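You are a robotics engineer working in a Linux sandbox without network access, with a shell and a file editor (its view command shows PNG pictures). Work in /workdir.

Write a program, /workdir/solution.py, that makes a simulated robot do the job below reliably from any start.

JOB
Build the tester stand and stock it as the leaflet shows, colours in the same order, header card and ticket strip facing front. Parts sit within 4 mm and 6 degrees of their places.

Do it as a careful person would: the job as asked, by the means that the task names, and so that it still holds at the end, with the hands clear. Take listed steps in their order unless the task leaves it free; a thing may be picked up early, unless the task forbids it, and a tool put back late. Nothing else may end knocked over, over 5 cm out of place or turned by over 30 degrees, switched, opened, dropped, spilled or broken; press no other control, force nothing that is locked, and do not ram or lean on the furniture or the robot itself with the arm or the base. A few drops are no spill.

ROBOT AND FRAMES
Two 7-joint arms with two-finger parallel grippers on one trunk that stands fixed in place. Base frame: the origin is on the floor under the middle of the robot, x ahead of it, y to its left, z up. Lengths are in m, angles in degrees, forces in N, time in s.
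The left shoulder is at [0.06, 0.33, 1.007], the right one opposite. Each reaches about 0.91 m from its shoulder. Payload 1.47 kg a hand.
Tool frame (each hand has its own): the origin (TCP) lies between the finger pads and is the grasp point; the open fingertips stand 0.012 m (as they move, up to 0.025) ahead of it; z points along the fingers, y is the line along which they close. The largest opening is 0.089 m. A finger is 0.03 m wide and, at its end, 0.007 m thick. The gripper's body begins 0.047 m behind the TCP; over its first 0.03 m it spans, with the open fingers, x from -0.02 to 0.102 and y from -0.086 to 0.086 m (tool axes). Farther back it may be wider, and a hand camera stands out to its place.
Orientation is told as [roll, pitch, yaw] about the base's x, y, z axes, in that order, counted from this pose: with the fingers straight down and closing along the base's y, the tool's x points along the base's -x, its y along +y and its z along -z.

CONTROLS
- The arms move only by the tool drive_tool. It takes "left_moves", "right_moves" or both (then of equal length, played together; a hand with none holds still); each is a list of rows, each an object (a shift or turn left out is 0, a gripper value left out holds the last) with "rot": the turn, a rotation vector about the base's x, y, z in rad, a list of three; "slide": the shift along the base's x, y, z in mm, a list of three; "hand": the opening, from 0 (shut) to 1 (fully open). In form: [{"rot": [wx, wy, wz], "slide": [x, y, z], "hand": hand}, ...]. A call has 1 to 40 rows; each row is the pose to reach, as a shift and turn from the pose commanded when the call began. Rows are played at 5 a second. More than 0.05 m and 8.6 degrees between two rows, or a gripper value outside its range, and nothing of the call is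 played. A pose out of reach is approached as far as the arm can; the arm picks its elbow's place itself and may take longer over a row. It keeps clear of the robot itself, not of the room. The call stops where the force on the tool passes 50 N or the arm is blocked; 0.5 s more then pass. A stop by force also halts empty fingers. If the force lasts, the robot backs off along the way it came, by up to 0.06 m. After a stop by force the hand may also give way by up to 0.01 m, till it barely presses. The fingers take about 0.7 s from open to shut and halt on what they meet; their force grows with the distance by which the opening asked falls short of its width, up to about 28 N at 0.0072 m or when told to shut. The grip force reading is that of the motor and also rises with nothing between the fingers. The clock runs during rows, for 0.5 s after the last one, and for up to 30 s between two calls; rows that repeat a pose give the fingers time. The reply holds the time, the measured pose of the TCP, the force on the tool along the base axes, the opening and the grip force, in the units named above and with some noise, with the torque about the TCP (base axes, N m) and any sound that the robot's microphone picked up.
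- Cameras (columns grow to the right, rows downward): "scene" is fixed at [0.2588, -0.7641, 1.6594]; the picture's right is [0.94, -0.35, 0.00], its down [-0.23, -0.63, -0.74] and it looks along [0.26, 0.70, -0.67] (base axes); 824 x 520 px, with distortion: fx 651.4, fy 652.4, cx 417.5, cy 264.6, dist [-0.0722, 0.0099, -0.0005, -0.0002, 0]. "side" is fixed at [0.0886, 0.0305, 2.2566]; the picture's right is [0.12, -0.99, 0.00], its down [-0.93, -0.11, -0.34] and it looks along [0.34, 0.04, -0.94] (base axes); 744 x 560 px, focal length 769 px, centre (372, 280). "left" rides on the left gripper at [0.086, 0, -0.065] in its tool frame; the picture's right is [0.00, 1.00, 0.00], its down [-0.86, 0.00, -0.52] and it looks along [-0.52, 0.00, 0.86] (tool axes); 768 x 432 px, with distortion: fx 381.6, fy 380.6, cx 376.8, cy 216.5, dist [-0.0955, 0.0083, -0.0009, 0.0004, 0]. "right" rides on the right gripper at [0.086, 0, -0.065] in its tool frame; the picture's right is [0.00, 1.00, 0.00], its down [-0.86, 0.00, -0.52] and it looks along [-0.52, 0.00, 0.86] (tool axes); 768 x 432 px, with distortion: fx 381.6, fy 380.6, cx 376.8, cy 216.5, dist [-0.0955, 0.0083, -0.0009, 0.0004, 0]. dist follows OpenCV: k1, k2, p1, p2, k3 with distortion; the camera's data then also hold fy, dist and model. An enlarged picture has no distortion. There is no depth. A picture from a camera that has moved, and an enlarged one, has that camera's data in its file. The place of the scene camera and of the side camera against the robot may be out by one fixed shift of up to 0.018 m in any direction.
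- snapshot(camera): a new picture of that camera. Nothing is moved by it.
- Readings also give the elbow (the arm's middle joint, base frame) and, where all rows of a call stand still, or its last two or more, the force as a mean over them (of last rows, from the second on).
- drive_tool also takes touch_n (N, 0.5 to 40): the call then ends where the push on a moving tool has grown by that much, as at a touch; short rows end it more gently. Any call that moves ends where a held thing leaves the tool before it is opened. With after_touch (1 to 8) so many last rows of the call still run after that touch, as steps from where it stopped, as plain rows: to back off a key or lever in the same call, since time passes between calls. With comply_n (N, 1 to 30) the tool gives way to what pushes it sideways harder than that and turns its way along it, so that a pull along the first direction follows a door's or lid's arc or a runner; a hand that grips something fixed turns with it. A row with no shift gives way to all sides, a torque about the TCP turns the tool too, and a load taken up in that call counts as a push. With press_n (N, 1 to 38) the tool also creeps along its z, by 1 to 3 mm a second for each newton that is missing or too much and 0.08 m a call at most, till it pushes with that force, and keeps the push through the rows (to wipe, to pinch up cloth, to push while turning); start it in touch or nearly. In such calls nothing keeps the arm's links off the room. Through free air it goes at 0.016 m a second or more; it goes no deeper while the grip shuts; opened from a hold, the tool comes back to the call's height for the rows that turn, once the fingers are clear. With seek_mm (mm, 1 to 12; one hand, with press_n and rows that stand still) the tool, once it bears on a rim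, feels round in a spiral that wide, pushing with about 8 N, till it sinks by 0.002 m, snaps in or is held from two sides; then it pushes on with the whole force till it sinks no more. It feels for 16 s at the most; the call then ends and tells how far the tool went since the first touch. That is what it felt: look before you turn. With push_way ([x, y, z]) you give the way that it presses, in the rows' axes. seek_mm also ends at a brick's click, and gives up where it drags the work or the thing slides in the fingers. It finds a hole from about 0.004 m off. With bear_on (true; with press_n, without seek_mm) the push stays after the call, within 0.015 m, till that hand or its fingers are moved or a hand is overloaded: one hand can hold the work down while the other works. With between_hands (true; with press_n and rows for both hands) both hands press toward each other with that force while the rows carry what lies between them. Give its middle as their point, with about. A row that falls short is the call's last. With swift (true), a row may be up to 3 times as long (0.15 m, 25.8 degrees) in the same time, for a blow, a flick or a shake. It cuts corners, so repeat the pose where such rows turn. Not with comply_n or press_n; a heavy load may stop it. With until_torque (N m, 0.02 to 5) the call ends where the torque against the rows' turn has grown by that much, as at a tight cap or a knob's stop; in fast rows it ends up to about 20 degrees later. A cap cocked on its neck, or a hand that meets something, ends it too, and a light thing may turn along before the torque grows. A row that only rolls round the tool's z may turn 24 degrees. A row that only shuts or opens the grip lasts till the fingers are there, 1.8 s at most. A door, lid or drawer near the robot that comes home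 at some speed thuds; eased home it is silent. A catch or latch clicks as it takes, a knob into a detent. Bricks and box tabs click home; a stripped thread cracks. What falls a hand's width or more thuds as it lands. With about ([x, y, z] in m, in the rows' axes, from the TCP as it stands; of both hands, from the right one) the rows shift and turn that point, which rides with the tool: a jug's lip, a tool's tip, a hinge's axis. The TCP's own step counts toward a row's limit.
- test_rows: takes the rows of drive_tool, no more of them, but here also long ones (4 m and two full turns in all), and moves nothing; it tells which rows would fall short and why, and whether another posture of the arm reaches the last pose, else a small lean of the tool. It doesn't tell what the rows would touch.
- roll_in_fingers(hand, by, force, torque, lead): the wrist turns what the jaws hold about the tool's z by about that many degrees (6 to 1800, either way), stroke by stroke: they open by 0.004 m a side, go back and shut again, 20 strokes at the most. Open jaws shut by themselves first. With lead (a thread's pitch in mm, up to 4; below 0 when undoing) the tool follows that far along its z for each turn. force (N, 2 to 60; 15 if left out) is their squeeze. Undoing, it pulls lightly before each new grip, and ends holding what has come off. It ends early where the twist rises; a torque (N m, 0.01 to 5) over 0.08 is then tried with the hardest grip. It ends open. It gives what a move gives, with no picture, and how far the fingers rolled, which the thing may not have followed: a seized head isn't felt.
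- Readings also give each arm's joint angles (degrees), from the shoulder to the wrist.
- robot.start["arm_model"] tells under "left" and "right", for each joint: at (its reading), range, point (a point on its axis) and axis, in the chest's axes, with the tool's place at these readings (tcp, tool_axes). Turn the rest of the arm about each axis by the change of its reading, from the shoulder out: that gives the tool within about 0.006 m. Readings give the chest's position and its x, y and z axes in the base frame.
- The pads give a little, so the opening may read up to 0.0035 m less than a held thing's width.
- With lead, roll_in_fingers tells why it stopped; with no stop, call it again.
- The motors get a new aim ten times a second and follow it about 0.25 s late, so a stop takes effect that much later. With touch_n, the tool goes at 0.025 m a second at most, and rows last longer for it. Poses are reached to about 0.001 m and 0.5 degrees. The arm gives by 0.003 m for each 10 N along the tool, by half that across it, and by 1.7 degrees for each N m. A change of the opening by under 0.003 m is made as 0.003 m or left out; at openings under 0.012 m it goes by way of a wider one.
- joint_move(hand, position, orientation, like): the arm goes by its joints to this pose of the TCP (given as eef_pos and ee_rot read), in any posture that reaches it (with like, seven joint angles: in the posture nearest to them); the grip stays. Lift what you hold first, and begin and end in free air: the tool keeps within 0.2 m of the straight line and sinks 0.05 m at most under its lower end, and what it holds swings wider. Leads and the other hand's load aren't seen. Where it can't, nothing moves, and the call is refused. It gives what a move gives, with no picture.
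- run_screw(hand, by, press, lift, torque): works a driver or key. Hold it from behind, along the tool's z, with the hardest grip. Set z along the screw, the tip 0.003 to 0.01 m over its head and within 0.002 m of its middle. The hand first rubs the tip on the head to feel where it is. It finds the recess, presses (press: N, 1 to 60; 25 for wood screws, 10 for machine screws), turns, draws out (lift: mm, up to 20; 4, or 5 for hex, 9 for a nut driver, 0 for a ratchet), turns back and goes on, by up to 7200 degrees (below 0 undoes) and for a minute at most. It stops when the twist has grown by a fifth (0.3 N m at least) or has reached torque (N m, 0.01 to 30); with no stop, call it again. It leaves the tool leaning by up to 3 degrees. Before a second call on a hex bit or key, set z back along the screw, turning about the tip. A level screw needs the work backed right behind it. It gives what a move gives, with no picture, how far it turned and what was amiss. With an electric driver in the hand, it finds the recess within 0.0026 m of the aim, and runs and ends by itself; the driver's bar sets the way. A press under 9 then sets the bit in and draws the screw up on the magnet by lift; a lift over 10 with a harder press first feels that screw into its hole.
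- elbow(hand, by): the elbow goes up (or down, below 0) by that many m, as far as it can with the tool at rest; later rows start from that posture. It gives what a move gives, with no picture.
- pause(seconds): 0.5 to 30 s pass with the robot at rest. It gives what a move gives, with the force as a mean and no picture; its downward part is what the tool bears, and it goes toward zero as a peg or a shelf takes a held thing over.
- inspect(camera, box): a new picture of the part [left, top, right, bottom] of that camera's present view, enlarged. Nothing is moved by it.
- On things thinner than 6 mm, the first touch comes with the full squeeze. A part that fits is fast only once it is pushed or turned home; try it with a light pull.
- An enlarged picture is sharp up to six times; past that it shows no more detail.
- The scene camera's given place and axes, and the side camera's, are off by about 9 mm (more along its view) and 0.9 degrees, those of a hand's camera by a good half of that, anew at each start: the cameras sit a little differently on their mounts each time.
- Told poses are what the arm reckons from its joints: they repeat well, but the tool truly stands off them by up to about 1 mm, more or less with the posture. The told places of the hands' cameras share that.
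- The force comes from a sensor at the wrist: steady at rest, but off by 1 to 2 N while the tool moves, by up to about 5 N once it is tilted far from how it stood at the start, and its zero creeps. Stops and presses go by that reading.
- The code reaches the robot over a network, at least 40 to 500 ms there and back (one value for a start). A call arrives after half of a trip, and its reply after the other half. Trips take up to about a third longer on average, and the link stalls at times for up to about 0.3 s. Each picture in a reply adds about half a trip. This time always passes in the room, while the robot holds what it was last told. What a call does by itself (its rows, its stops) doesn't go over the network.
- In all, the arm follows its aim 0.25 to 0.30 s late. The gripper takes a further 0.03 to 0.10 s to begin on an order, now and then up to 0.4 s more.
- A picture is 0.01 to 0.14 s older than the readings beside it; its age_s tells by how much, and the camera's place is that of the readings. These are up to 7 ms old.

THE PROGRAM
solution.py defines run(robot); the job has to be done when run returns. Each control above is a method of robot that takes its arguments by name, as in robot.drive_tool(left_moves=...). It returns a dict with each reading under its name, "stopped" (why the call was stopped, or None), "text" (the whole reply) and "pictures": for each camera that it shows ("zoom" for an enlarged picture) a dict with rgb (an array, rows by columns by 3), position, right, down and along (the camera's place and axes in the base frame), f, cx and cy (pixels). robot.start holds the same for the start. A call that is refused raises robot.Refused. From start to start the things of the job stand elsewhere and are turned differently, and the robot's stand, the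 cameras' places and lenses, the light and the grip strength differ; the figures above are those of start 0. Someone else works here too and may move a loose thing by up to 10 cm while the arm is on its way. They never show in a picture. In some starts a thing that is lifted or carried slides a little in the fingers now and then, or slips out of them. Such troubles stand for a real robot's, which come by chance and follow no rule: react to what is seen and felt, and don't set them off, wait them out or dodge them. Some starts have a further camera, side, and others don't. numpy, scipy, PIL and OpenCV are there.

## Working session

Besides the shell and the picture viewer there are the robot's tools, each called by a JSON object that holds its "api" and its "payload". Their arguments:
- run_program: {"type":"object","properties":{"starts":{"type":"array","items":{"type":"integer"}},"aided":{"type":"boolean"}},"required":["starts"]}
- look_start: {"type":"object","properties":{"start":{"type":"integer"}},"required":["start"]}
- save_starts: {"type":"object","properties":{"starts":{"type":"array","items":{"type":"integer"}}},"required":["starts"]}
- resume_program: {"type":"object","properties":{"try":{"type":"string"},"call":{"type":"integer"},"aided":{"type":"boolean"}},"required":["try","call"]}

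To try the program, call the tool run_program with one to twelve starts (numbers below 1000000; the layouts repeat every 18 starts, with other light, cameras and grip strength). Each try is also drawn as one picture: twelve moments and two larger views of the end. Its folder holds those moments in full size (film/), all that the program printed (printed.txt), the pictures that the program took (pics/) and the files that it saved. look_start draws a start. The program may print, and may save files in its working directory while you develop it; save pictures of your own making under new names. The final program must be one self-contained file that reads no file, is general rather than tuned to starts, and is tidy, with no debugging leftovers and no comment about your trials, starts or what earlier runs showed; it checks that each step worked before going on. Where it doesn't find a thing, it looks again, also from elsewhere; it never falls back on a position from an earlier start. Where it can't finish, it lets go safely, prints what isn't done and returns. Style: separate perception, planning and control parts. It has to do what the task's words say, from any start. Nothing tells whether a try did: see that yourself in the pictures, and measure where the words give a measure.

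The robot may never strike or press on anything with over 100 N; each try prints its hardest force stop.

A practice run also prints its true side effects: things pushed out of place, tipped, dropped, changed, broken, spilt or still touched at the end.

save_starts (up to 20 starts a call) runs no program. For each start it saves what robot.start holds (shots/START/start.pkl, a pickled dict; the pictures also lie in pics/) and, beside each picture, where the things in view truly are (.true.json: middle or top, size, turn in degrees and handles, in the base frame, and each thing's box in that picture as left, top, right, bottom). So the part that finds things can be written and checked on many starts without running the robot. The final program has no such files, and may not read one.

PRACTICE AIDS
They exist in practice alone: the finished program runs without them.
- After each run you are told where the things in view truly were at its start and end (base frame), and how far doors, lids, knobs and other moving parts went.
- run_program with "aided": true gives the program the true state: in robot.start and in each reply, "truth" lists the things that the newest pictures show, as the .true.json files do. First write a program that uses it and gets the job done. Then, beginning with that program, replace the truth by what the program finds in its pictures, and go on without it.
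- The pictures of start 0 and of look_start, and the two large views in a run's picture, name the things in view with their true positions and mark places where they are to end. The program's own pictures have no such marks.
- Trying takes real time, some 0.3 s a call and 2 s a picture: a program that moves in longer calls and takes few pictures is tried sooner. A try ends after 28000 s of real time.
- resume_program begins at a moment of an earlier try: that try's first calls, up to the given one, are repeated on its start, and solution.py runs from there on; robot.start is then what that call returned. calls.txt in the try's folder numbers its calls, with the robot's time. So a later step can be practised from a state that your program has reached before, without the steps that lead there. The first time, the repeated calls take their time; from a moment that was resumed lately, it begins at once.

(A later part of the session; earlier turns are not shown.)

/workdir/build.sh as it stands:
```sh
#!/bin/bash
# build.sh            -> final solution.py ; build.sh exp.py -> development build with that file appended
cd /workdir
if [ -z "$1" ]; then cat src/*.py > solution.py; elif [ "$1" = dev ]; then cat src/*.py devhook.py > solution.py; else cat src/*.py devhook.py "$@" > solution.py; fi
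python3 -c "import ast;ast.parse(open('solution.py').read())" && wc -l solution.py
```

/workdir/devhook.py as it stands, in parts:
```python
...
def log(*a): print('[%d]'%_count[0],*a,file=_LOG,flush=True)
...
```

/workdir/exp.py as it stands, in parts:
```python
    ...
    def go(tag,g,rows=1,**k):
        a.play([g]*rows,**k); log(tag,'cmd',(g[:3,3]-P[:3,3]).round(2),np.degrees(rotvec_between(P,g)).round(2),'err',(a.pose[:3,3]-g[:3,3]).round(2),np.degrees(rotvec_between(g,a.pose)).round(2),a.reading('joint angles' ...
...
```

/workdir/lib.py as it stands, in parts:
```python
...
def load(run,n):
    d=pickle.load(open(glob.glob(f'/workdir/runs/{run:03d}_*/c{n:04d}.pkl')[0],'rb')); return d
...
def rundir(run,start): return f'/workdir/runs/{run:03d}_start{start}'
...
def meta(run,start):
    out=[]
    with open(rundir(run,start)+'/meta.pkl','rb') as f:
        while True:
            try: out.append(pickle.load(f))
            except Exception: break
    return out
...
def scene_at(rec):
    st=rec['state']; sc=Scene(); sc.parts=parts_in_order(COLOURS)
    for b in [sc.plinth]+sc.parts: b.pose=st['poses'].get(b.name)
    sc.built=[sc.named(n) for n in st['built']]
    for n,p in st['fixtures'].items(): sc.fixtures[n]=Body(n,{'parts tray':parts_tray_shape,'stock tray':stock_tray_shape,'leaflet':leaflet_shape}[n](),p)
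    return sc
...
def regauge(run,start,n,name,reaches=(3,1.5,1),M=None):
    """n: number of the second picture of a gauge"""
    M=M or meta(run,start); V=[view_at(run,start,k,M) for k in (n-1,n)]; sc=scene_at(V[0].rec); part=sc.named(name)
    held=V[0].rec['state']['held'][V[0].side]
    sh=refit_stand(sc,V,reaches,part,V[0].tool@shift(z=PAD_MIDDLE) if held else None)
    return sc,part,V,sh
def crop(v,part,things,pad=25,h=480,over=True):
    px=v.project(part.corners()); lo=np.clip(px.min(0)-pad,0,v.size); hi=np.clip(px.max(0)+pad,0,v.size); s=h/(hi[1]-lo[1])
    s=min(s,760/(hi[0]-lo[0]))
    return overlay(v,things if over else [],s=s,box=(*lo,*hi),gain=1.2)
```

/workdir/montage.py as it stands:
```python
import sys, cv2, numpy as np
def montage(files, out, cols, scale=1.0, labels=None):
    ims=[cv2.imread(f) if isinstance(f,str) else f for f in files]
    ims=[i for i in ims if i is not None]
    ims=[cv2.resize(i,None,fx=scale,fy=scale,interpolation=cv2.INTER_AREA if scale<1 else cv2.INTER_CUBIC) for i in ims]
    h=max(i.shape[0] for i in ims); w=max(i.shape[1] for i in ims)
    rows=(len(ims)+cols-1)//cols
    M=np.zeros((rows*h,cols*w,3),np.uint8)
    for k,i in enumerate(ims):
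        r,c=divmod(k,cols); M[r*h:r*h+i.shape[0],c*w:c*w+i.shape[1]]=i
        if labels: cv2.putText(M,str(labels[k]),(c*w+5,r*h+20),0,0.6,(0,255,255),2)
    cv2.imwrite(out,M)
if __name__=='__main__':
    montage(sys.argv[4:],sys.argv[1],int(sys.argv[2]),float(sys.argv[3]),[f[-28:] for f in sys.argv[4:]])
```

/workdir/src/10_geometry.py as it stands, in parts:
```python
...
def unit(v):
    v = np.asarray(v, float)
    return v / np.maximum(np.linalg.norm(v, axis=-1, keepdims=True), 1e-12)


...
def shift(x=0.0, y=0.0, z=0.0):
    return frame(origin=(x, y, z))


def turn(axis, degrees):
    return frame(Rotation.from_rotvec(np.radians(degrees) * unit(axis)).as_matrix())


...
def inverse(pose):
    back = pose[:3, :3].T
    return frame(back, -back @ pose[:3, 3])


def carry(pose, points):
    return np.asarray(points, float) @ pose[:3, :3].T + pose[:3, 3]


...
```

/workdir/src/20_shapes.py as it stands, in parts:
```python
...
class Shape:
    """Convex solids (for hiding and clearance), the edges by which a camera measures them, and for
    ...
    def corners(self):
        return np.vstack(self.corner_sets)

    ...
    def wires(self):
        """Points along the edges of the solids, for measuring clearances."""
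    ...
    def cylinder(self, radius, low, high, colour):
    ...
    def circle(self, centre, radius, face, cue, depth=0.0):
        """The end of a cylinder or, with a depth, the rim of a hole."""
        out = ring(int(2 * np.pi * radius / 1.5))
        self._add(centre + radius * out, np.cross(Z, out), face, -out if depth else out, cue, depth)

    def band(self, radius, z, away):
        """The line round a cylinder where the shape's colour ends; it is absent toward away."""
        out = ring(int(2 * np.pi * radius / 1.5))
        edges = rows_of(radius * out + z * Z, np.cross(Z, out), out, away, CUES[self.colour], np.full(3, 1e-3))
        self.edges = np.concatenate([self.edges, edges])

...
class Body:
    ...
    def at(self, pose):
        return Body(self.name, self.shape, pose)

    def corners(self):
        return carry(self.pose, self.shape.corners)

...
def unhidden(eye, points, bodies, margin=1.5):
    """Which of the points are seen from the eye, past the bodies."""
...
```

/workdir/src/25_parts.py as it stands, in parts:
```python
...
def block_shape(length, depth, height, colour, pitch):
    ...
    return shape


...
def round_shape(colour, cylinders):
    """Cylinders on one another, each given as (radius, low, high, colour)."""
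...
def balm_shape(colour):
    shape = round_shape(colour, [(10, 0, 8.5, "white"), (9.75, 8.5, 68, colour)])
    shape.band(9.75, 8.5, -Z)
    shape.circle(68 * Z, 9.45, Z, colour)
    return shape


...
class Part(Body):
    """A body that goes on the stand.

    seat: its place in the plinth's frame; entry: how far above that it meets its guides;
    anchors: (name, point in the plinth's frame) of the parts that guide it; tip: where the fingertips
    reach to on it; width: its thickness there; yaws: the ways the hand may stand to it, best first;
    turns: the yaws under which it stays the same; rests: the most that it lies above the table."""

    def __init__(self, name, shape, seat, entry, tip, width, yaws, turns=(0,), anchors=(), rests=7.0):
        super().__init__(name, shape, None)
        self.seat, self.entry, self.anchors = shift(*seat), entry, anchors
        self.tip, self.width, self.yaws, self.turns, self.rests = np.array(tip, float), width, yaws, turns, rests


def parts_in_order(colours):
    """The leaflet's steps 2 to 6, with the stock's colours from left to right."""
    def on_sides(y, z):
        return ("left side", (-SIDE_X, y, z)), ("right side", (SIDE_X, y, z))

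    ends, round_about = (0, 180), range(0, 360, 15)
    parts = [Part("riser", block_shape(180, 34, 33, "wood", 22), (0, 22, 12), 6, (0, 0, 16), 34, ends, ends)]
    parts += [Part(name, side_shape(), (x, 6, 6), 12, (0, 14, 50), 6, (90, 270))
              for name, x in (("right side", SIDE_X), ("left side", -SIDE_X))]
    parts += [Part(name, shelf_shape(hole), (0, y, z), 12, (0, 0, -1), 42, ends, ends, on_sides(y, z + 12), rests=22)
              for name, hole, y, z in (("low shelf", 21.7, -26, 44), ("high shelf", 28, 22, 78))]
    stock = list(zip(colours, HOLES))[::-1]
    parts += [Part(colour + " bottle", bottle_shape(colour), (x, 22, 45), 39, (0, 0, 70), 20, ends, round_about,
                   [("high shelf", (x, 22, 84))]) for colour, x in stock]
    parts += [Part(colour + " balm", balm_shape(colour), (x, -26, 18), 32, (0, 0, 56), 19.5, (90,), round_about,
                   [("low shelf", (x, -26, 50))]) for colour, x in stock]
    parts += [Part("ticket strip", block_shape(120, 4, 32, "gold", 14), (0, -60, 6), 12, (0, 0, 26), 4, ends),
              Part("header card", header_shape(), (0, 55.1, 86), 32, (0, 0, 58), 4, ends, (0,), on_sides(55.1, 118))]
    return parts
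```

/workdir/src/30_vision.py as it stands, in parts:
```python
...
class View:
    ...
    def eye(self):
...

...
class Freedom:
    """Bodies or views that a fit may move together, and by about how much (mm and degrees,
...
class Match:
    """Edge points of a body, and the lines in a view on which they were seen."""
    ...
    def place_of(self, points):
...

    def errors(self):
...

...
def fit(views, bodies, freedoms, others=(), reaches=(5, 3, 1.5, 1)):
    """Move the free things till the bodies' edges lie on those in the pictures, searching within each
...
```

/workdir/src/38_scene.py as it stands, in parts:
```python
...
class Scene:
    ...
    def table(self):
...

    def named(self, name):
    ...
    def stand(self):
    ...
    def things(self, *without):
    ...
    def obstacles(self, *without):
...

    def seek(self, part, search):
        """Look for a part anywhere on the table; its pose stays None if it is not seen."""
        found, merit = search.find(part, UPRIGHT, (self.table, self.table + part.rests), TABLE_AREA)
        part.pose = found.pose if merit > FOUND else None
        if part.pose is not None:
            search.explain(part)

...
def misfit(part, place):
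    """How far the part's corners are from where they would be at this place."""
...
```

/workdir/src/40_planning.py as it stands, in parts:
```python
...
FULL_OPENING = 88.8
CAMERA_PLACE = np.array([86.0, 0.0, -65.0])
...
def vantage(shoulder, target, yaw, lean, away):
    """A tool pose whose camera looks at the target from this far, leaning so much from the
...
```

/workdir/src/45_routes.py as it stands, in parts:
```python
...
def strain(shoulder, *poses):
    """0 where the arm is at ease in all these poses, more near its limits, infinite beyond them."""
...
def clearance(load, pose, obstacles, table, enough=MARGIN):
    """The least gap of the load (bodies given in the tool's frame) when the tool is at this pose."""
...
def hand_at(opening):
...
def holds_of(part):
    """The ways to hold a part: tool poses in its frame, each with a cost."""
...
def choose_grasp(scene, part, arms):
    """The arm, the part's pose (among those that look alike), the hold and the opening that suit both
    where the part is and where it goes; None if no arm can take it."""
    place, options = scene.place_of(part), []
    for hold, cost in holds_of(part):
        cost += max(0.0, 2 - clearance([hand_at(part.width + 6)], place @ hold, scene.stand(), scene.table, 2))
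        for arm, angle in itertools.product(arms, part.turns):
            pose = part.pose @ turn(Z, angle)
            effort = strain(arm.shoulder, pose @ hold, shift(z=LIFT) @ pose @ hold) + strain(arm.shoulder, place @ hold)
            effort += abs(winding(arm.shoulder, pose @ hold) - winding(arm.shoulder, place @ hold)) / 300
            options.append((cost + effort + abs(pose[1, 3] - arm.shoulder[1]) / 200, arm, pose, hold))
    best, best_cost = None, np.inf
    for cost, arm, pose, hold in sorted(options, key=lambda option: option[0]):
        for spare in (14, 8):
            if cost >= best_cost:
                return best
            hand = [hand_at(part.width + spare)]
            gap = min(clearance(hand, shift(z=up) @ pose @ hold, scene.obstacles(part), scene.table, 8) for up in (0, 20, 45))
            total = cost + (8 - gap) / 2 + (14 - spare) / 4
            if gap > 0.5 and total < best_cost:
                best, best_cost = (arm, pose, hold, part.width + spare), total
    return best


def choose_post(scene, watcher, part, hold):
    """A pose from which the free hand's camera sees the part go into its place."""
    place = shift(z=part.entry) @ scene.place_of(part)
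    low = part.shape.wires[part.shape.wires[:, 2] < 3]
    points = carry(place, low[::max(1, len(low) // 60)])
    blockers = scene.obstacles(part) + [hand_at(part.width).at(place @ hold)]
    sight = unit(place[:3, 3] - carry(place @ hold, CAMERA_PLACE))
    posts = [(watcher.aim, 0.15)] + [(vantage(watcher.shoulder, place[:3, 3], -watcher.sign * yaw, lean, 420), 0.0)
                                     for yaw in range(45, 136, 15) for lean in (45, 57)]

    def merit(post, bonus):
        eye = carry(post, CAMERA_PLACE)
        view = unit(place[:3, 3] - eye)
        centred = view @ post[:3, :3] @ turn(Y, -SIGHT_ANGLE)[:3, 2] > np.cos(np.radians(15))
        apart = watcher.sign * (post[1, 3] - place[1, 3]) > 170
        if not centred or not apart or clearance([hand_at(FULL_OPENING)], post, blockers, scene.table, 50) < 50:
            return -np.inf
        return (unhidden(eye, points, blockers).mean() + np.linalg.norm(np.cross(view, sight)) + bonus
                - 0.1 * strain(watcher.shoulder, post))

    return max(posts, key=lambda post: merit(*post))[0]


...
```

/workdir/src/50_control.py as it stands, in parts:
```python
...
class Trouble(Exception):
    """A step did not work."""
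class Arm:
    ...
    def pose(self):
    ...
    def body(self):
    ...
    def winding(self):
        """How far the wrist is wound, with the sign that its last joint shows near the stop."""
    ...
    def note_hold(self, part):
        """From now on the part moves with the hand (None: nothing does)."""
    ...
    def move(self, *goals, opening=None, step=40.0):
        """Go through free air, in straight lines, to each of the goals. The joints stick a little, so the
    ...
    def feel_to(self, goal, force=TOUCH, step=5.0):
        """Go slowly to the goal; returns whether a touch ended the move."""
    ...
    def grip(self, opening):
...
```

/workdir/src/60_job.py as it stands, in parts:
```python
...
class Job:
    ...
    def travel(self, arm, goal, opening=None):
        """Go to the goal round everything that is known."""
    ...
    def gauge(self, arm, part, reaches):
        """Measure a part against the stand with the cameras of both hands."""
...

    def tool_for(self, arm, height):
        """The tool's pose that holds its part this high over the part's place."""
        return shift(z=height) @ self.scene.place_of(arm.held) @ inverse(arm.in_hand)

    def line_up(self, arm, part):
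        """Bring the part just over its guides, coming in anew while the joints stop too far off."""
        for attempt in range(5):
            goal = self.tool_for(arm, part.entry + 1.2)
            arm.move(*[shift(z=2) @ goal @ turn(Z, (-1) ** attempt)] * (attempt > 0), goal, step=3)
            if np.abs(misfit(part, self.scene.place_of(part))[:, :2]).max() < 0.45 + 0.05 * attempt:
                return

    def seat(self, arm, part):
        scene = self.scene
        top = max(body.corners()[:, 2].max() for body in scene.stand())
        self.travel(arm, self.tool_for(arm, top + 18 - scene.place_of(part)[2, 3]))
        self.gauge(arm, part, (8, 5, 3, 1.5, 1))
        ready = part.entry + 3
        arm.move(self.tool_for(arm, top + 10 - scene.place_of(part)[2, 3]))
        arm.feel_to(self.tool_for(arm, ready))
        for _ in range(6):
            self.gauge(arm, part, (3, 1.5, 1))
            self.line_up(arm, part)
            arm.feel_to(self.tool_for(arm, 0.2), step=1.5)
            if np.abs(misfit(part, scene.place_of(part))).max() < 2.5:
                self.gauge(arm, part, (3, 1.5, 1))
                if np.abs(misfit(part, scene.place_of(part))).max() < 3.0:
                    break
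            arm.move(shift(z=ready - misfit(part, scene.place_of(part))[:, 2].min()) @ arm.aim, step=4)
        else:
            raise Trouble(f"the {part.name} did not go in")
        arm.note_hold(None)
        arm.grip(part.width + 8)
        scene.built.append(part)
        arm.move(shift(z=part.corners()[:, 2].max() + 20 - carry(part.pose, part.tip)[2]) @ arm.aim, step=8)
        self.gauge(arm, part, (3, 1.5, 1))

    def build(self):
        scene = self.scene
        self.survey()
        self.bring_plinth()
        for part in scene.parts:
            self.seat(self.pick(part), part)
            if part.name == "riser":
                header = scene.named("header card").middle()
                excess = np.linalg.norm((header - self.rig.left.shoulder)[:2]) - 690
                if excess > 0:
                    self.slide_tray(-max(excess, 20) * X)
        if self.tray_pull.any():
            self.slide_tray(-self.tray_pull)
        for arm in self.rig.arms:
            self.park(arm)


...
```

```bash
cd /workdir && cat t14.py; awk '/PICK ticket/,0' runs/017_start10/log.txt | cut -c1-200 | head -40
```

```text
from lib import *
import re,lib
def mk(colour,p):
    s=Shape(colour); r,rf,zf,rb,zb,rt,zt=p
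    s.cylinder(r,1,60,colour); s.cylinder(rb,zb,zt,'white')
    n0=len(s.edges); s.circle(zf*Z,rf,-Z,colour); n1=len(s.edges); s.band(rb,zb,Z); n2=len(s.edges); s.circle(zt*Z,rt,Z,'white')
    return s
G=[]
for st in(1,10):
    M=meta(16,st)
    for l in open(rundir(16,st)+'/log.txt'):
        m=re.match(r'\[(\d+)\]\s+gauge (\w+ bottle) off \[\S+ \S+ (\S+?)\|.*w(\S+)$',l.strip())
        if m and int(m[1])<300 and int(m[1])<(300 if st==1 else 245): G.append((st,int(m[1]),m[2],float(m[3]),float(m[4]),M))
data=[regauge(16,st,n,name,M=M)+(z,w) for st,n,name,z,w,M in G if z<60]
p=np.array([12.9,12.7,0,9.8,67,9.5,86])
for it in range(5):
    R={k:[] for k in('side','foot','band','top')}
    for sc,part,V,sh,z,w in data:
        for b in sc.parts:
            if 'bottle' in b.name: b.shape=mk(b.name.split()[0],p)
        if z<3:
            part.pose[2,3]=sc.table+45
        fit(V,[part],[Freedom([part],(1,1,0 if z<3 else 1),0.7)],sc.things(),(2,1.5,1))
        for v in V:
            m=Match(v,part,sc.things(),1.5); e=m.errors(); L=m.local
            if not len(L): continue
            out=unit(L*(1,1,0)); P=carry(part.pose,L); base=m.place_of(P)
            gr=(m.place_of(carry(part.pose,L+.01*out))-base)*100; gz=(m.place_of(carry(part.pose,L+.01*Z))-base)*100
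            kind=np.where(abs(L[:,2]-p[2])<.01,'foot',np.where(abs(L[:,2]-p[4])<.01,'band',np.where(abs(L[:,2]-p[6])<.01,'top','side')))
            for k,a,b,c,s in zip(kind,gr,gz,e,m.scale): R[k].append((a/s,b/s,c/s,z<3))
    for k,idx in(('side',(0,None)),('foot',(1,2)),('band',(3,4)),('top',(5,6))):
        A=np.array(R[k]); ok=abs(A[:,2])<3; B=A[ok]; w=np.ones(len(B))
        for _ in range(8):
            x=np.linalg.solve((B[:,:2].T*w)@B[:,:2]+0.1*np.eye(2),(B[:,:2].T*w)@B[:,2]); r=B[:,2]-B[:,:2]@x; w=1/(1+(r/.25)**2)
        p[idx[0]]+=x[0]
        if idx[1]: p[idx[1]]+=x[1]
        print(k,len(A),ok.mean().round(2),x,'mad %.2f'%np.median(abs(r)),end=' | ')
    print(); print(p)
rows=[];ims=[]
for sc,part,V,sh,z,w in data:
    for k,v in enumerate(V):
        m=Match(v,part,sc.things(),1.5); e=m.errors()/m.scale; L=m.local
        for l,x in zip(L,e):
            if abs(x)<2 and min(abs(l[2]-p[[2,4,6]]))>.02: rows.append((l[2],x,k,z>3))
    if z>30 and len(ims)<6: ims.append(crop(V[1],part,sc.things(),h=800,over=False))
A=np.array(rows)
for k in(0,1): print([(int(z),round(float(np.median(A[(abs(A[:,0]-z)<2)&(A[:,2]==k),1])),2)) for z in np.arange(2,60,4) if ((abs(A[:,0]-z)<2)&(A[:,2]==k)).any()])
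cv2.imwrite('view/a.png',np.hstack([cv2.copyMakeBorder(i,0,820-i.shape[0],0,4,0) for i in ims]))
[424] PICK ticket strip [ 625.3 -326.   745.4] t 713.4
[426]   refit ticket strip True [-0.9 0.0 -0.0|-0.5 -0.0 -0.1] T[-0.8 -0.2 1.4] t0
[430]   grip right 0.0 -> 4.0 19.1
[431] SEAT ticket strip right w4.0 hand [-0.1 0.1 50.3|0.2 -179.9 0.0]
[434]   gauge ticket strip off [-0.4 -0.7 143.4|0.1 -0.4 0.2] share 0.85/0.84 dh [-0.0 0.1 0.4|0.2 -0.3 0.1] ds 0.4 T[-0.3 0.3 1.2] t1 w4.0
[438]   gauge ticket strip off [1.0 -0.5 15.3|-0.1 -2.5 0.2] share 0.79/0.82 dh [1.6 -0.2 0.4|-0.1 -2.6 0.1] ds 0.2 T[-0.8 -0.7 2.1] t1 w4.0
[440]   lined [-0.2 -0.3 13.1|0.1 -0.1 0.0]
[441]   touch right short by [ 0.15  0.66 10.49] [-0.3, 0.6, 0.2]
[444]   gauge ticket strip off [-0.1 -0.0 14.2|0.1 -0.6 -0.0] share 0.69/0.85 dh [0.0 -0.0 -0.8|-0.0 -0.4 -0.1] ds 0.1 T[-0.3 -1.1 1.0] t3 w4.0
[445]   lined [0.1 0.1 12.8|0.0 -0.0 -0.0]
[446]   touch right short by [0.26 0.43 9.68] [-0.4, 0.6, 0.9]
[449]   gauge ticket strip off [-0.7 0.2 12.4|-0.0 0.6 -0.1] share 0.75/0.85 dh [-0.4 0.1 -2.3|-0.0 0.7 -0.1] ds 0.1 T[-0.1 -1.0 -1.8] t3 w4.0
[450]   lined [-0.0 0.3 13.4|0.1 0.1 0.0]
[451]   touch right short by [0.3  0.38 7.23] [-0.1, 0.7, 0.5]
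[454]   gauge ticket strip off [-0.2 -0.5 17.6|-0.4 0.9 0.0] share 0.75/0.84 dh [-0.1 -0.1 2.4|0.0 0.9 0.1] ds 0.2 T[-0.5 -0.4 1.4] t2 w4.0
[455]   lined [0.2 -0.1 12.9|-0.2 -0.1 0.1]
[456]   touch right short by [0.15 0.32 9.6 ] [-0.1, 0.5, 0.5]
[459]   gauge ticket strip off [-0.1 -0.3 14.9|-0.3 0.1 0.1] share 0.74/0.68 dh [0.2 -0.0 -0.4|-0.0 0.2 -0.0] ds 0.3 T[-0.3 -1.6 0.7] t2 w4.0
[461]   lined [-0.1 0.1 12.6|0.2 0.2 -0.2]
[462]   touch right short by [ 0.06 -0.12  9.22] [-0.4, 0.4, 0.7]
[465]   gauge ticket strip off [-0.5 -0.2 15.3|0.2 1.2 -0.2] share 0.76/0.82 dh [-0.1 -0.1 -0.2|-0.0 1.0 -0.0] ds 0.2 T[-0.2 -1.6 0.1] t2 w4.0
[469]   lined [0.2 -0.4 12.7|-0.1 -0.3 0.1]
[470]   touch right short by [-0.19  0.08  9.34] [-0.6, 0.5, 0.7]
[471] !! TROUBLE the ticket strip did not go in
[471] CRASH Traceback (most recent call last):
  File "solution.py", line 1645, in run
    try: _run(robot); log('END t',_job[0].rig.readings['t'],'cpu %.0f'%_tm.process_time())
         ~~~~^^^^^^^
  File "solution.py", line 1572, in run
    Job(robot).build()
    ~~~~~~~~~~~~~~~~^^
  File "solution.py", line 1559, in build
    self.seat(self.pick(part), part)
    ~~~~~~~~~^^^^^^^^^^^^^^^^^^^^^^^
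  File "solution.py", line 1617, in g
    r=f(self,*a,**k)
  File "solution.py", line 1547, in seat
    raise Trouble(f"the {part.name} did not go in")
<run_path>.Trouble: the ticket strip did not go in
```

```bash
cd /workdir && cat > t15.py <<'EOF'
from lib import *
M=meta(17,0)
ims=[]
for n in (377,381,386):
    sc,part,V,sh=regauge(17,0,n,'green balm',M=M)
    for v in V:
        ims.append(crop(v,part,sc.things(),h=420,over=False))
        ims.append(crop(v,part,sc.things(),h=420,over=True))
rows=[np.hstack([cv2.copyMakeBorder(i,0,430-i.shape[0],0,4,0) for i in ims[k:k+4]]) for k in (0,4,8)]
W=max(r.shape[1] for r in rows)
cv2.imwrite('view/a.png',np.vstack([cv2.copyMakeBorder(r,0,0,0,W-r.shape[1],0) for r in rows]))
EOF
python3 t15.py; python3 - <<'EOF'
import json,glob
for t in json.load(open('/workdir/shots/0/pics/'+sorted(f.split('/')[-1] for f in glob.glob('/workdir/shots/0/pics/*.true.json'))[0]))['things']:
    if 'green' in t['name'] or 'strip' in t['name'] or 'header' in t['name']: print(t)
EOF
```

```text
{'name': 'header card', 'centre': [0.781, 0.441, 0.784], 'size': [0.232, 0.004, 0.08], 'yaw': -91.0, 'tilt': 2, 'foot_top_z': [0.744, 0.824], 'box': [473, 350, 665, 414]}
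{'name': 'ticket strip', 'centre': [0.576, -0.125, 0.76], 'size': [0.12, 0.004, 0.032], 'yaw': -90.0, 'tilt': 0, 'foot_top_z': [0.744, 0.776], 'box': [36, 235, 150, 256]}
{'name': 'green tester bottle', 'centre': [0.696, -0.221, 0.789], 'size': [0.026, 0.026, 0.086], 'yaw': -90.0, 'tilt': 0, 'foot_top_z': [0.746, 0.832], 'box': [15, 307, 78, 372]}
{'name': 'green lip balm', 'centre': [0.634, -0.029, 0.78], 'size': [0.02, 0.02, 0.068], 'yaw': -90.0, 'tilt': 0, 'foot_top_z': [0.746, 0.814], 'box': [165, 278, 199, 310]}
```

View /workdir/view/a.png

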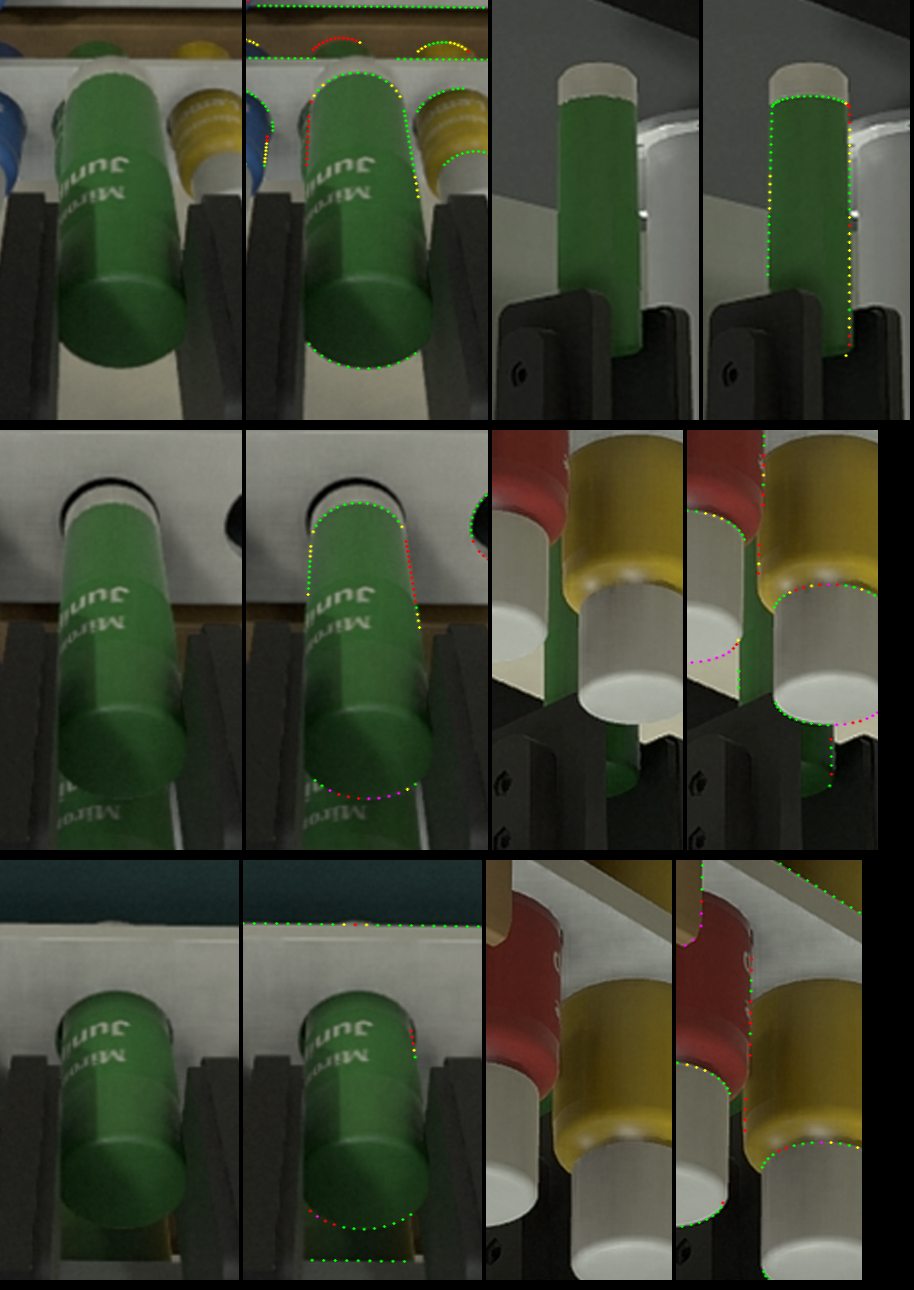

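```bash
cd /workdir && cat > t14.py <<'EOF'
from lib import *
import re,lib
def mk(colour,p):
    s=Shape(colour); r,rf,zf,rb,zb,rt,zt=p
    s.cylinder(r,9,66,colour); s.cylinder(rf,zf,zb,'white')
    s.circle(zf*Z,rf,-Z,'white'); s.band(rb,zb,-Z); s.circle(zt*Z,rt,Z,colour)
    return s
G=[]
for st in(4,10):
    M=meta(17,st)
    for l in open(rundir(17,st)+'/log.txt'):
        m=re.match(r'\[(\d+)\]\s+gauge (\w+ balm) off \[\S+ \S+ (\S+?)\|.*w(\S+)$',l.strip())
        if m: G.append((st,int(m[1]),m[2],float(m[3]),float(m[4]),M))
data=[regauge(17,st,n,name,M=M)+(z,w) for st,n,name,z,w,M in G]
p=np.array([9.75,9.9,0,9.75,8.5,9.45,68])
for it in range(6):
    R={k:[] for k in('side','foot','band','top')}
    for sc,part,V,sh,z,w in data:
        for b in sc.parts:
            if 'balm' in b.name: b.shape=mk(b.name.split()[0],p)
        if z<5:
            part.pose=sc.place_of(part) if it==0 else part.pose
            part.pose[2,3]=sc.table+18
        fit(V,[part],[Freedom([part],(1,1,0 if z<5 else 1),0.7)],sc.things(),(2,1.5,1))
        for v in V:
            m=Match(v,part,sc.things(),1.5); e=m.errors(); L=m.local
            if not len(L): continue
            out=unit(L*(1,1,0)); P=carry(part.pose,L); base=m.place_of(P)
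            gr=(m.place_of(carry(part.pose,L+.01*out))-base)*100; gz=(m.place_of(carry(part.pose,L+.01*Z))-base)*100
            kind=np.where(abs(L[:,2]-p[2])<.01,'foot',np.where(abs(L[:,2]-p[4])<.01,'band',np.where(abs(L[:,2]-p[6])<.01,'top','side')))
            for k,a,b,c,s in zip(kind,gr,gz,e,m.scale): R[k].append((a/s,b/s,c/s,z<3))
    for k,idx in(('side',(0,None)),('foot',(1,2)),('band',(3,4)),('top',(5,6))):
        A=np.array(R[k]); ok=abs(A[:,2])<3; B=A[ok]; w=np.ones(len(B))
        for _ in range(8):
            x=np.linalg.solve((B[:,:2].T*w)@B[:,:2]+0.1*np.eye(2),(B[:,:2].T*w)@B[:,2]); r=B[:,2]-B[:,:2]@x; w=1/(1+(r/.25)**2)
        p[idx[0]]+=x[0]
        if idx[1]: p[idx[1]]+=x[1]
        if it==5: print(k,len(A),ok.mean().round(2),x,'mad %.2f'%np.median(abs(r)),end=' | ')
    print(p)
rows=[];ims=[]
for sc,part,V,sh,z,w in data:
    for k,v in enumerate(V):
        m=Match(v,part,sc.things(),1.5); e=m.errors()/m.scale; L=m.local
        for l,x in zip(L,e):
            if abs(x)<2 and min(abs(l[2]-p[[2,4,6]]))>.02: rows.append((l[2],x,k,z>3))
    if 60>z>30 and len(ims)<10: ims.append(crop(V[1],part,sc.things(),h=500,over=False))
A=np.array(rows)
for k in(0,1): print([(int(z),round(float(np.median(A[(abs(A[:,0]-z)<2)&(A[:,2]==k),1])),2)) for z in np.arange(10,68,4) if ((abs(A[:,0]-z)<2)&(A[:,2]==k)).any()])
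cv2.imwrite('view/a.png',np.hstack([cv2.copyMakeBorder(i,0,520-i.shape[0],0,4,0) for i in ims]))
EOF
python3 t14.py
```

```text
[ 9.77  9.77 -0.18  9.75  8.56  9.63 67.81]
[ 9.76  9.71 -0.22  9.74  8.58  9.69 67.74]
[ 9.76  9.67 -0.23  9.72  8.58  9.71 67.71]
[ 9.75  9.65 -0.23  9.71  8.58  9.73 67.7 ]
[ 9.75  9.62 -0.23  9.7   8.58  9.73 67.69]
side 1692 0.99 [-0. -0.] mad 0.26 | foot 529 0.81 [-0.02  0.  ] mad 0.15 | band 520 1.0 [-0.01  0.  ] mad 0.10 | top 671 0.87 [ 0.   -0.01] mad 0.07 | [ 9.74  9.61 -0.23  9.68  8.58  9.73 67.68]
[(10, -0.29), (14, -0.38), (18, -0.42), (22, -0.33), (26, -0.24), (30, -0.38), (34, 0.15), (38, 0.09), (42, 0.15), (46, 0.04), (50, 0.21), (54, -0.02), (58, -0.26), (62, -0.38), (66, 0.03)]
[(10, 0.09), (14, 0.02), (18, -0.05), (22, -0.05), (26, -0.07), (30, -0.07), (34, -0.01), (38, 0.17), (42, 0.12), (46, 0.15), (50, 0.2), (54, 0.21), (58, 0.05), (62, 0.09), (66, 0.17)]
```

View /workdir/view/a.png

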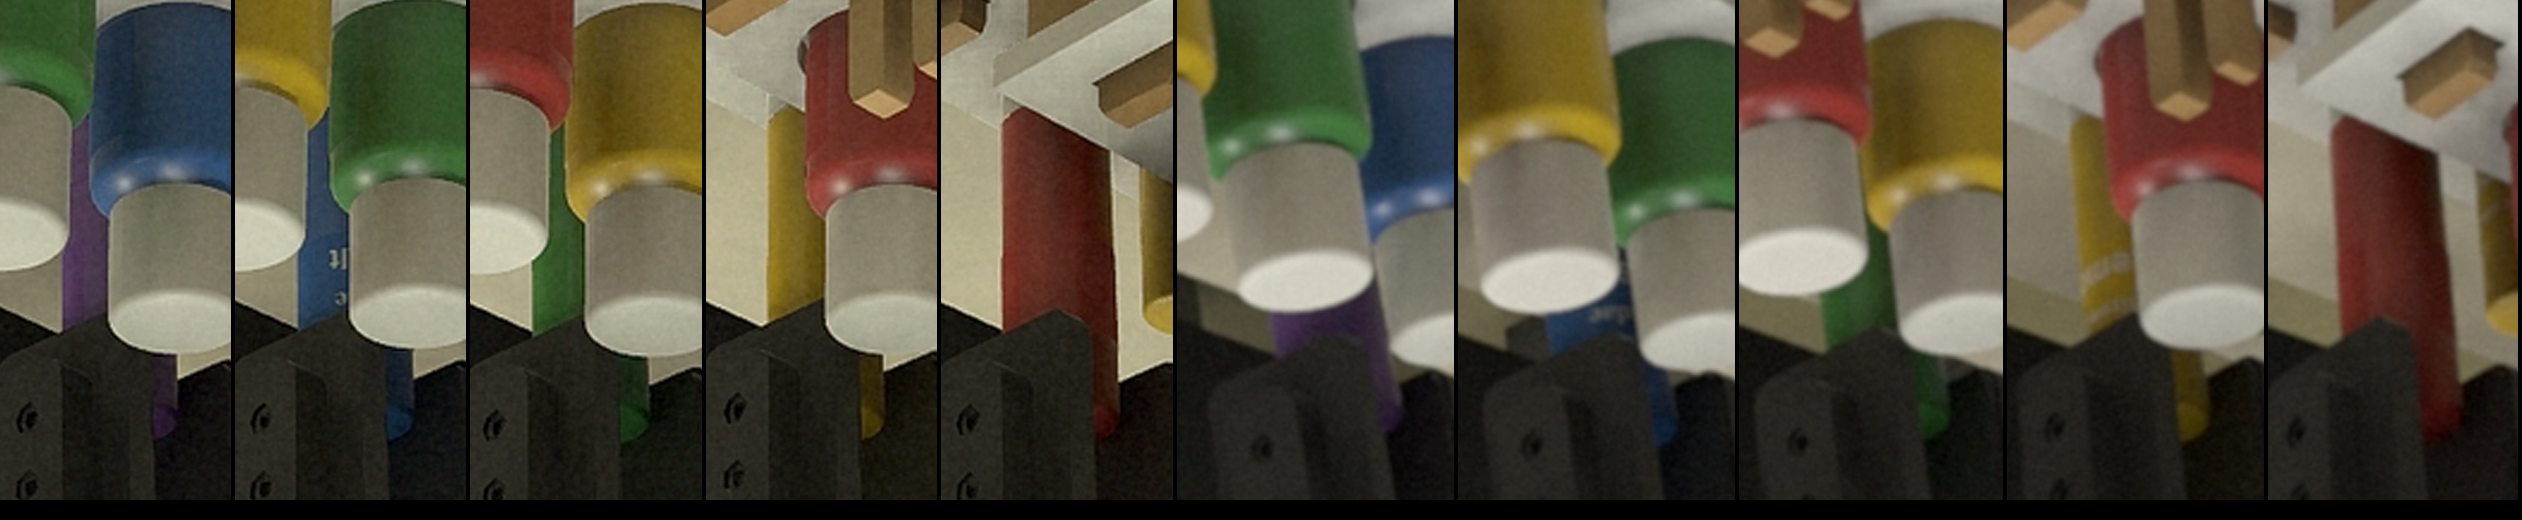

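```bash
cd /workdir && cat > t15.py <<'EOF'
from lib import *
M=meta(17,0)
rec=[r for r in M if r['n']==366][0]; sc=scene_at(rec); part=sc.named('green balm')
class A: pass
w=A(); w.sign=1; w.shoulder=np.array([60,330,1007.]); w.aim=rec['state']['aim']['left']
print(w.aim, sc.plinth.pose[:3,3])
hold=next(holds_of(part))[0]
place = shift(z=part.entry) @ sc.place_of(part)
low = part.shape.wires[part.shape.wires[:, 2] < 3]
points = carry(place, low[::max(1, len(low) // 60)])
blockers = sc.obstacles(part) + [hand_at(part.width).at(place @ hold)]
sight = unit(place[:3, 3] - carry(place @ hold, CAMERA_PLACE))
for yaw in range(15,166,15):
  for lean in (45,57):
    post=vantage(w.shoulder, place[:3, 3], -w.sign * yaw, lean, 420)
    eye = carry(post, CAMERA_PLACE); view = unit(place[:3, 3] - eye)
    print(yaw,lean,eye.round(),post[:3,3].round(),'clr %.0f'%clearance([hand_at(FULL_OPENING)], post, blockers, sc.table, 50),'unh %.2f'%unhidden(eye, points, blockers).mean(),'unh0 %.2f'%unhidden(eye, points, blockers,0).mean(),'cr %.2f'%np.linalg.norm(np.cross(view, sight)),'str %.1f'%strain(w.shoulder,post), 'wind %.0f'%winding(w.shoulder,post))
EOF
python3 t15.py
```

```text
[[   0.6     0.71   -0.37  547.7 ]
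 [   0.6    -0.71   -0.38  227.43]
 [  -0.53    0.     -0.85 1009.54]
 [   0.      0.      0.      1.  ]] [399.42  90.89 740.37]
15 45 [  87.  167. 1087.] [ 187.  141. 1056.] clr 50 unh 0.00 unh0 0.00 cr 0.30 str 0.0 wind -120
15 57 [  34.  182. 1019.] [ 138.  154. 1010.] clr 50 unh 0.00 unh0 0.00 cr 0.48 str 0.0 wind -86
30 45 [ 117.  239. 1087.] [ 206.  187. 1056.] clr 50 unh 0.00 unh0 0.00 cr 0.39 str 1.1 wind -156
30 57 [  69.  267. 1019.] [ 162.  213. 1010.] clr 50 unh 0.00 unh0 0.00 cr 0.55 str 0.0 wind -108
45 45 [ 164.  300. 1087.] [ 237.  228. 1056.] clr 50 unh 0.00 unh0 0.00 cr 0.51 str 1.0 wind 155
45 57 [ 125.  339. 1019.] [ 201.  264. 1010.] clr 50 unh 0.00 unh0 0.00 cr 0.64 str 0.0 wind 107
60 45 [ 226.  348. 1087.] [ 277.  258. 1056.] clr 50 unh 0.00 unh0 0.00 cr 0.62 str 0.0 wind 120
60 57 [ 198.  395. 1019.] [ 252.  302. 1010.] clr 50 unh 0.00 unh0 0.00 cr 0.73 str 0.0 wind 86
75 45 [ 297.  377. 1087.] [ 324.  278. 1056.] clr 50 unh 0.00 unh0 0.00 cr 0.71 str 0.0 wind 98
75 57 [ 283.  431. 1019.] [ 311.  327. 1010.] clr 50 unh 0.00 unh0 0.00 cr 0.82 str 0.0 wind 75
90 45 [ 374.  387. 1087.] [ 374.  284. 1056.] clr 50 unh 0.00 unh0 0.00 cr 0.80 str 0.0 wind 83
90 57 [ 374.  443. 1019.] [ 374.  335. 1010.] clr 50 unh 0.00 unh0 0.00 cr 0.88 str 0.0 wind 67
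105 45 [ 451.  377. 1087.] [ 424.  278. 1056.] clr 50 unh 0.00 unh0 0.00 cr 0.86 str 0.0 wind 71
105 57 [ 465.  431. 1019.] [ 438.  327. 1010.] clr 50 unh 0.00 unh0 0.00 cr 0.93 str 0.0 wind 58
120 45 [ 523.  348. 1087.] [ 471.  258. 1056.] clr 50 unh 0.00 unh0 0.00 cr 0.90 str 0.0 wind 60
120 57 [ 550.  395. 1019.] [ 497.  302. 1010.] clr 50 unh 0.00 unh0 0.00 cr 0.97 str 0.0 wind 50
135 45 [ 584.  300. 1087.] [ 511.  228. 1056.] clr 50 unh 0.00 unh0 0.00 cr 0.94 str 0.0 wind 50
135 57 [ 623.  339. 1019.] [ 547.  264. 1010.] clr 50 unh 0.00 unh0 0.00 cr 0.99 str 0.0 wind 42
150 45 [ 631.  239. 1087.] [ 542.  187. 1056.] clr 50 unh 0.00 unh0 0.00 cr 0.95 str 0.0 wind 40
150 57 [ 675.  270. 1023.] [ 582.  216. 1012.] clr 50 unh 0.00 unh0 0.00 cr 0.99 str 0.0 wind 34
165 45 [ 661.  167. 1087.] [ 562.  141. 1056.] clr 50 unh 0.00 unh0 0.00 cr 0.97 str 0.0 wind 31
165 57 [ 684.  205. 1050.] [ 582.  176. 1030.] clr 50 unh 0.00 unh0 0.00 cr 0.99 str 0.0 wind 22
```

```bash
cd /workdir && python3 - <<'EOF'
import re
def sub(f,a,b):
    s=open(f).read(); assert s.count(a)==1,(f,a,s.count(a)); open(f,'w').write(s.replace(a,b))
sub('src/25_parts.py','''    shape = round_shape(colour, [(10, 0, 8.5, "white"), (9.75, 8.5, 68, colour)])
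    shape.band(9.75, 8.5, -Z)
    shape.circle(68 * Z, 9.45, Z, colour)
''','''    shape = round_shape(colour, [(10, 0, 8.5, "white"), (9.6, 8.5, 33, colour), (9.9, 33, 68, colour)])
    shape.circle(0 * Z, 9.65, -Z, "white")
    shape.band(9.7, 8.6, -Z)
    shape.circle(67.7 * Z, 9.7, Z, colour)
''')
sub('src/25_parts.py','''    turns: the yaws under which it stays the same; rests: the most that it lies above the table."""

    def __init__(self, name, shape, seat, entry, tip, width, yaws, turns=(0,), anchors=(), rests=7.0):
        super().__init__(name, shape, None)
        self.seat, self.entry, self.anchors = shift(*seat), entry, anchors
''','''    turns: the yaws under which it stays the same; rests: the most that it lies above the table;
    poise: the pose, from its seat, in which it is let go."""

    def __init__(self, name, shape, seat, entry, tip, width, yaws, turns=(0,), anchors=(), rests=7.0, poise=np.eye(4)):
        super().__init__(name, shape, None)
        self.seat, self.entry, self.anchors, self.poise = shift(*seat), entry, anchors, poise
''')
sub('src/25_parts.py','''    parts += [Part("ticket strip", block_shape(120, 4, 32, "gold", 14), (0, -60, 6), 12, (0, 0, 26), 4, ends),''',
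'''    clear_of_shelf = shift(0, 0.35, 5.5) @ turn(X, 7)
    parts += [Part("ticket strip", block_shape(120, 4, 32, "gold", 14), (0, -60, 6), 6.8, (0, 0, 24), 4, ends, poise=clear_of_shelf),''')
sub('src/38_scene.py','''    def seek(self, part, search):''','''    def release_of(self, part):
        """Where the part is to be let go."""
        return self.place_of(part) @ part.poise

    def seek(self, part, search):''')
sub('src/45_routes.py','place, options = scene.place_of(part), []','place, options = scene.release_of(part), []')
sub('src/45_routes.py','''    place = shift(z=part.entry) @ scene.place_of(part)
    low = part.shape.wires[part.shape.wires[:, 2] < 3]''','''    place = shift(z=part.entry + 4) @ scene.release_of(part)
    low = part.shape.wires[part.shape.wires[:, 2] < 15]''')
sub('src/45_routes.py','for yaw in range(45, 136, 15)','for yaw in range(60, 136, 15)')
s=open('src/60_job.py').read()
a=s.index('    def tool_for'); b=s.index('    def build(self)')
s=s[:a]+'''    def tool_for(self, arm, height):
        """The tool's pose that holds its part this high over where it is to be let go."""
        return shift(z=height) @ self.scene.release_of(arm.held) @ inverse(arm.in_hand)

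    def line_up(self, arm, part):
        """Bring the part just over its guides, coming in anew while the joints stop too far off."""
        for attempt in range(5):
            goal = self.tool_for(arm, part.entry + 1.2)
            arm.move(*[shift(z=2) @ goal @ turn(Z, (-1) ** attempt)] * (attempt > 0), goal, step=3)
            if np.abs(misfit(part, self.scene.release_of(part))[:, :2]).max() < 0.45 + 0.05 * attempt:
                return

    def seat(self, arm, part):
        scene = self.scene
        above = max(body.corners()[:, 2].max() for body in scene.stand()) - scene.release_of(part)[2, 3]
        self.travel(arm, self.tool_for(arm, above + 18))
        self.gauge(arm, part, (8, 5, 3, 1.5, 1))
        ready = part.entry + 3
        arm.move(self.tool_for(arm, above + 10))
        arm.feel_to(self.tool_for(arm, ready))
        for _ in range(6):
            self.gauge(arm, part, (3, 1.5, 1))
            self.line_up(arm, part)
            arm.feel_to(self.tool_for(arm, 0.2), step=1.5)
            if np.abs(misfit(part, scene.release_of(part))).max() < 2.5:
                break
            arm.move(shift(z=ready - misfit(part, scene.release_of(part))[:, 2].min()) @ arm.aim, step=4)
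        else:
            raise Trouble(f"the {part.name} did not go in")
        arm.note_hold(None)
        arm.grip(part.width + 8)
        part.pose = scene.place_of(part)
        scene.built.append(part)
        arm.move(shift(z=part.corners()[:, 2].max() + 20 - carry(part.pose, part.tip)[2]) @ arm.aim, step=8)
        self.gauge(arm, part, (3, 1.5, 1))

'''+s[b:]
open('src/60_job.py','w').write(s)
EOF
./build.sh dev
```

```text
1652 solution.py
```

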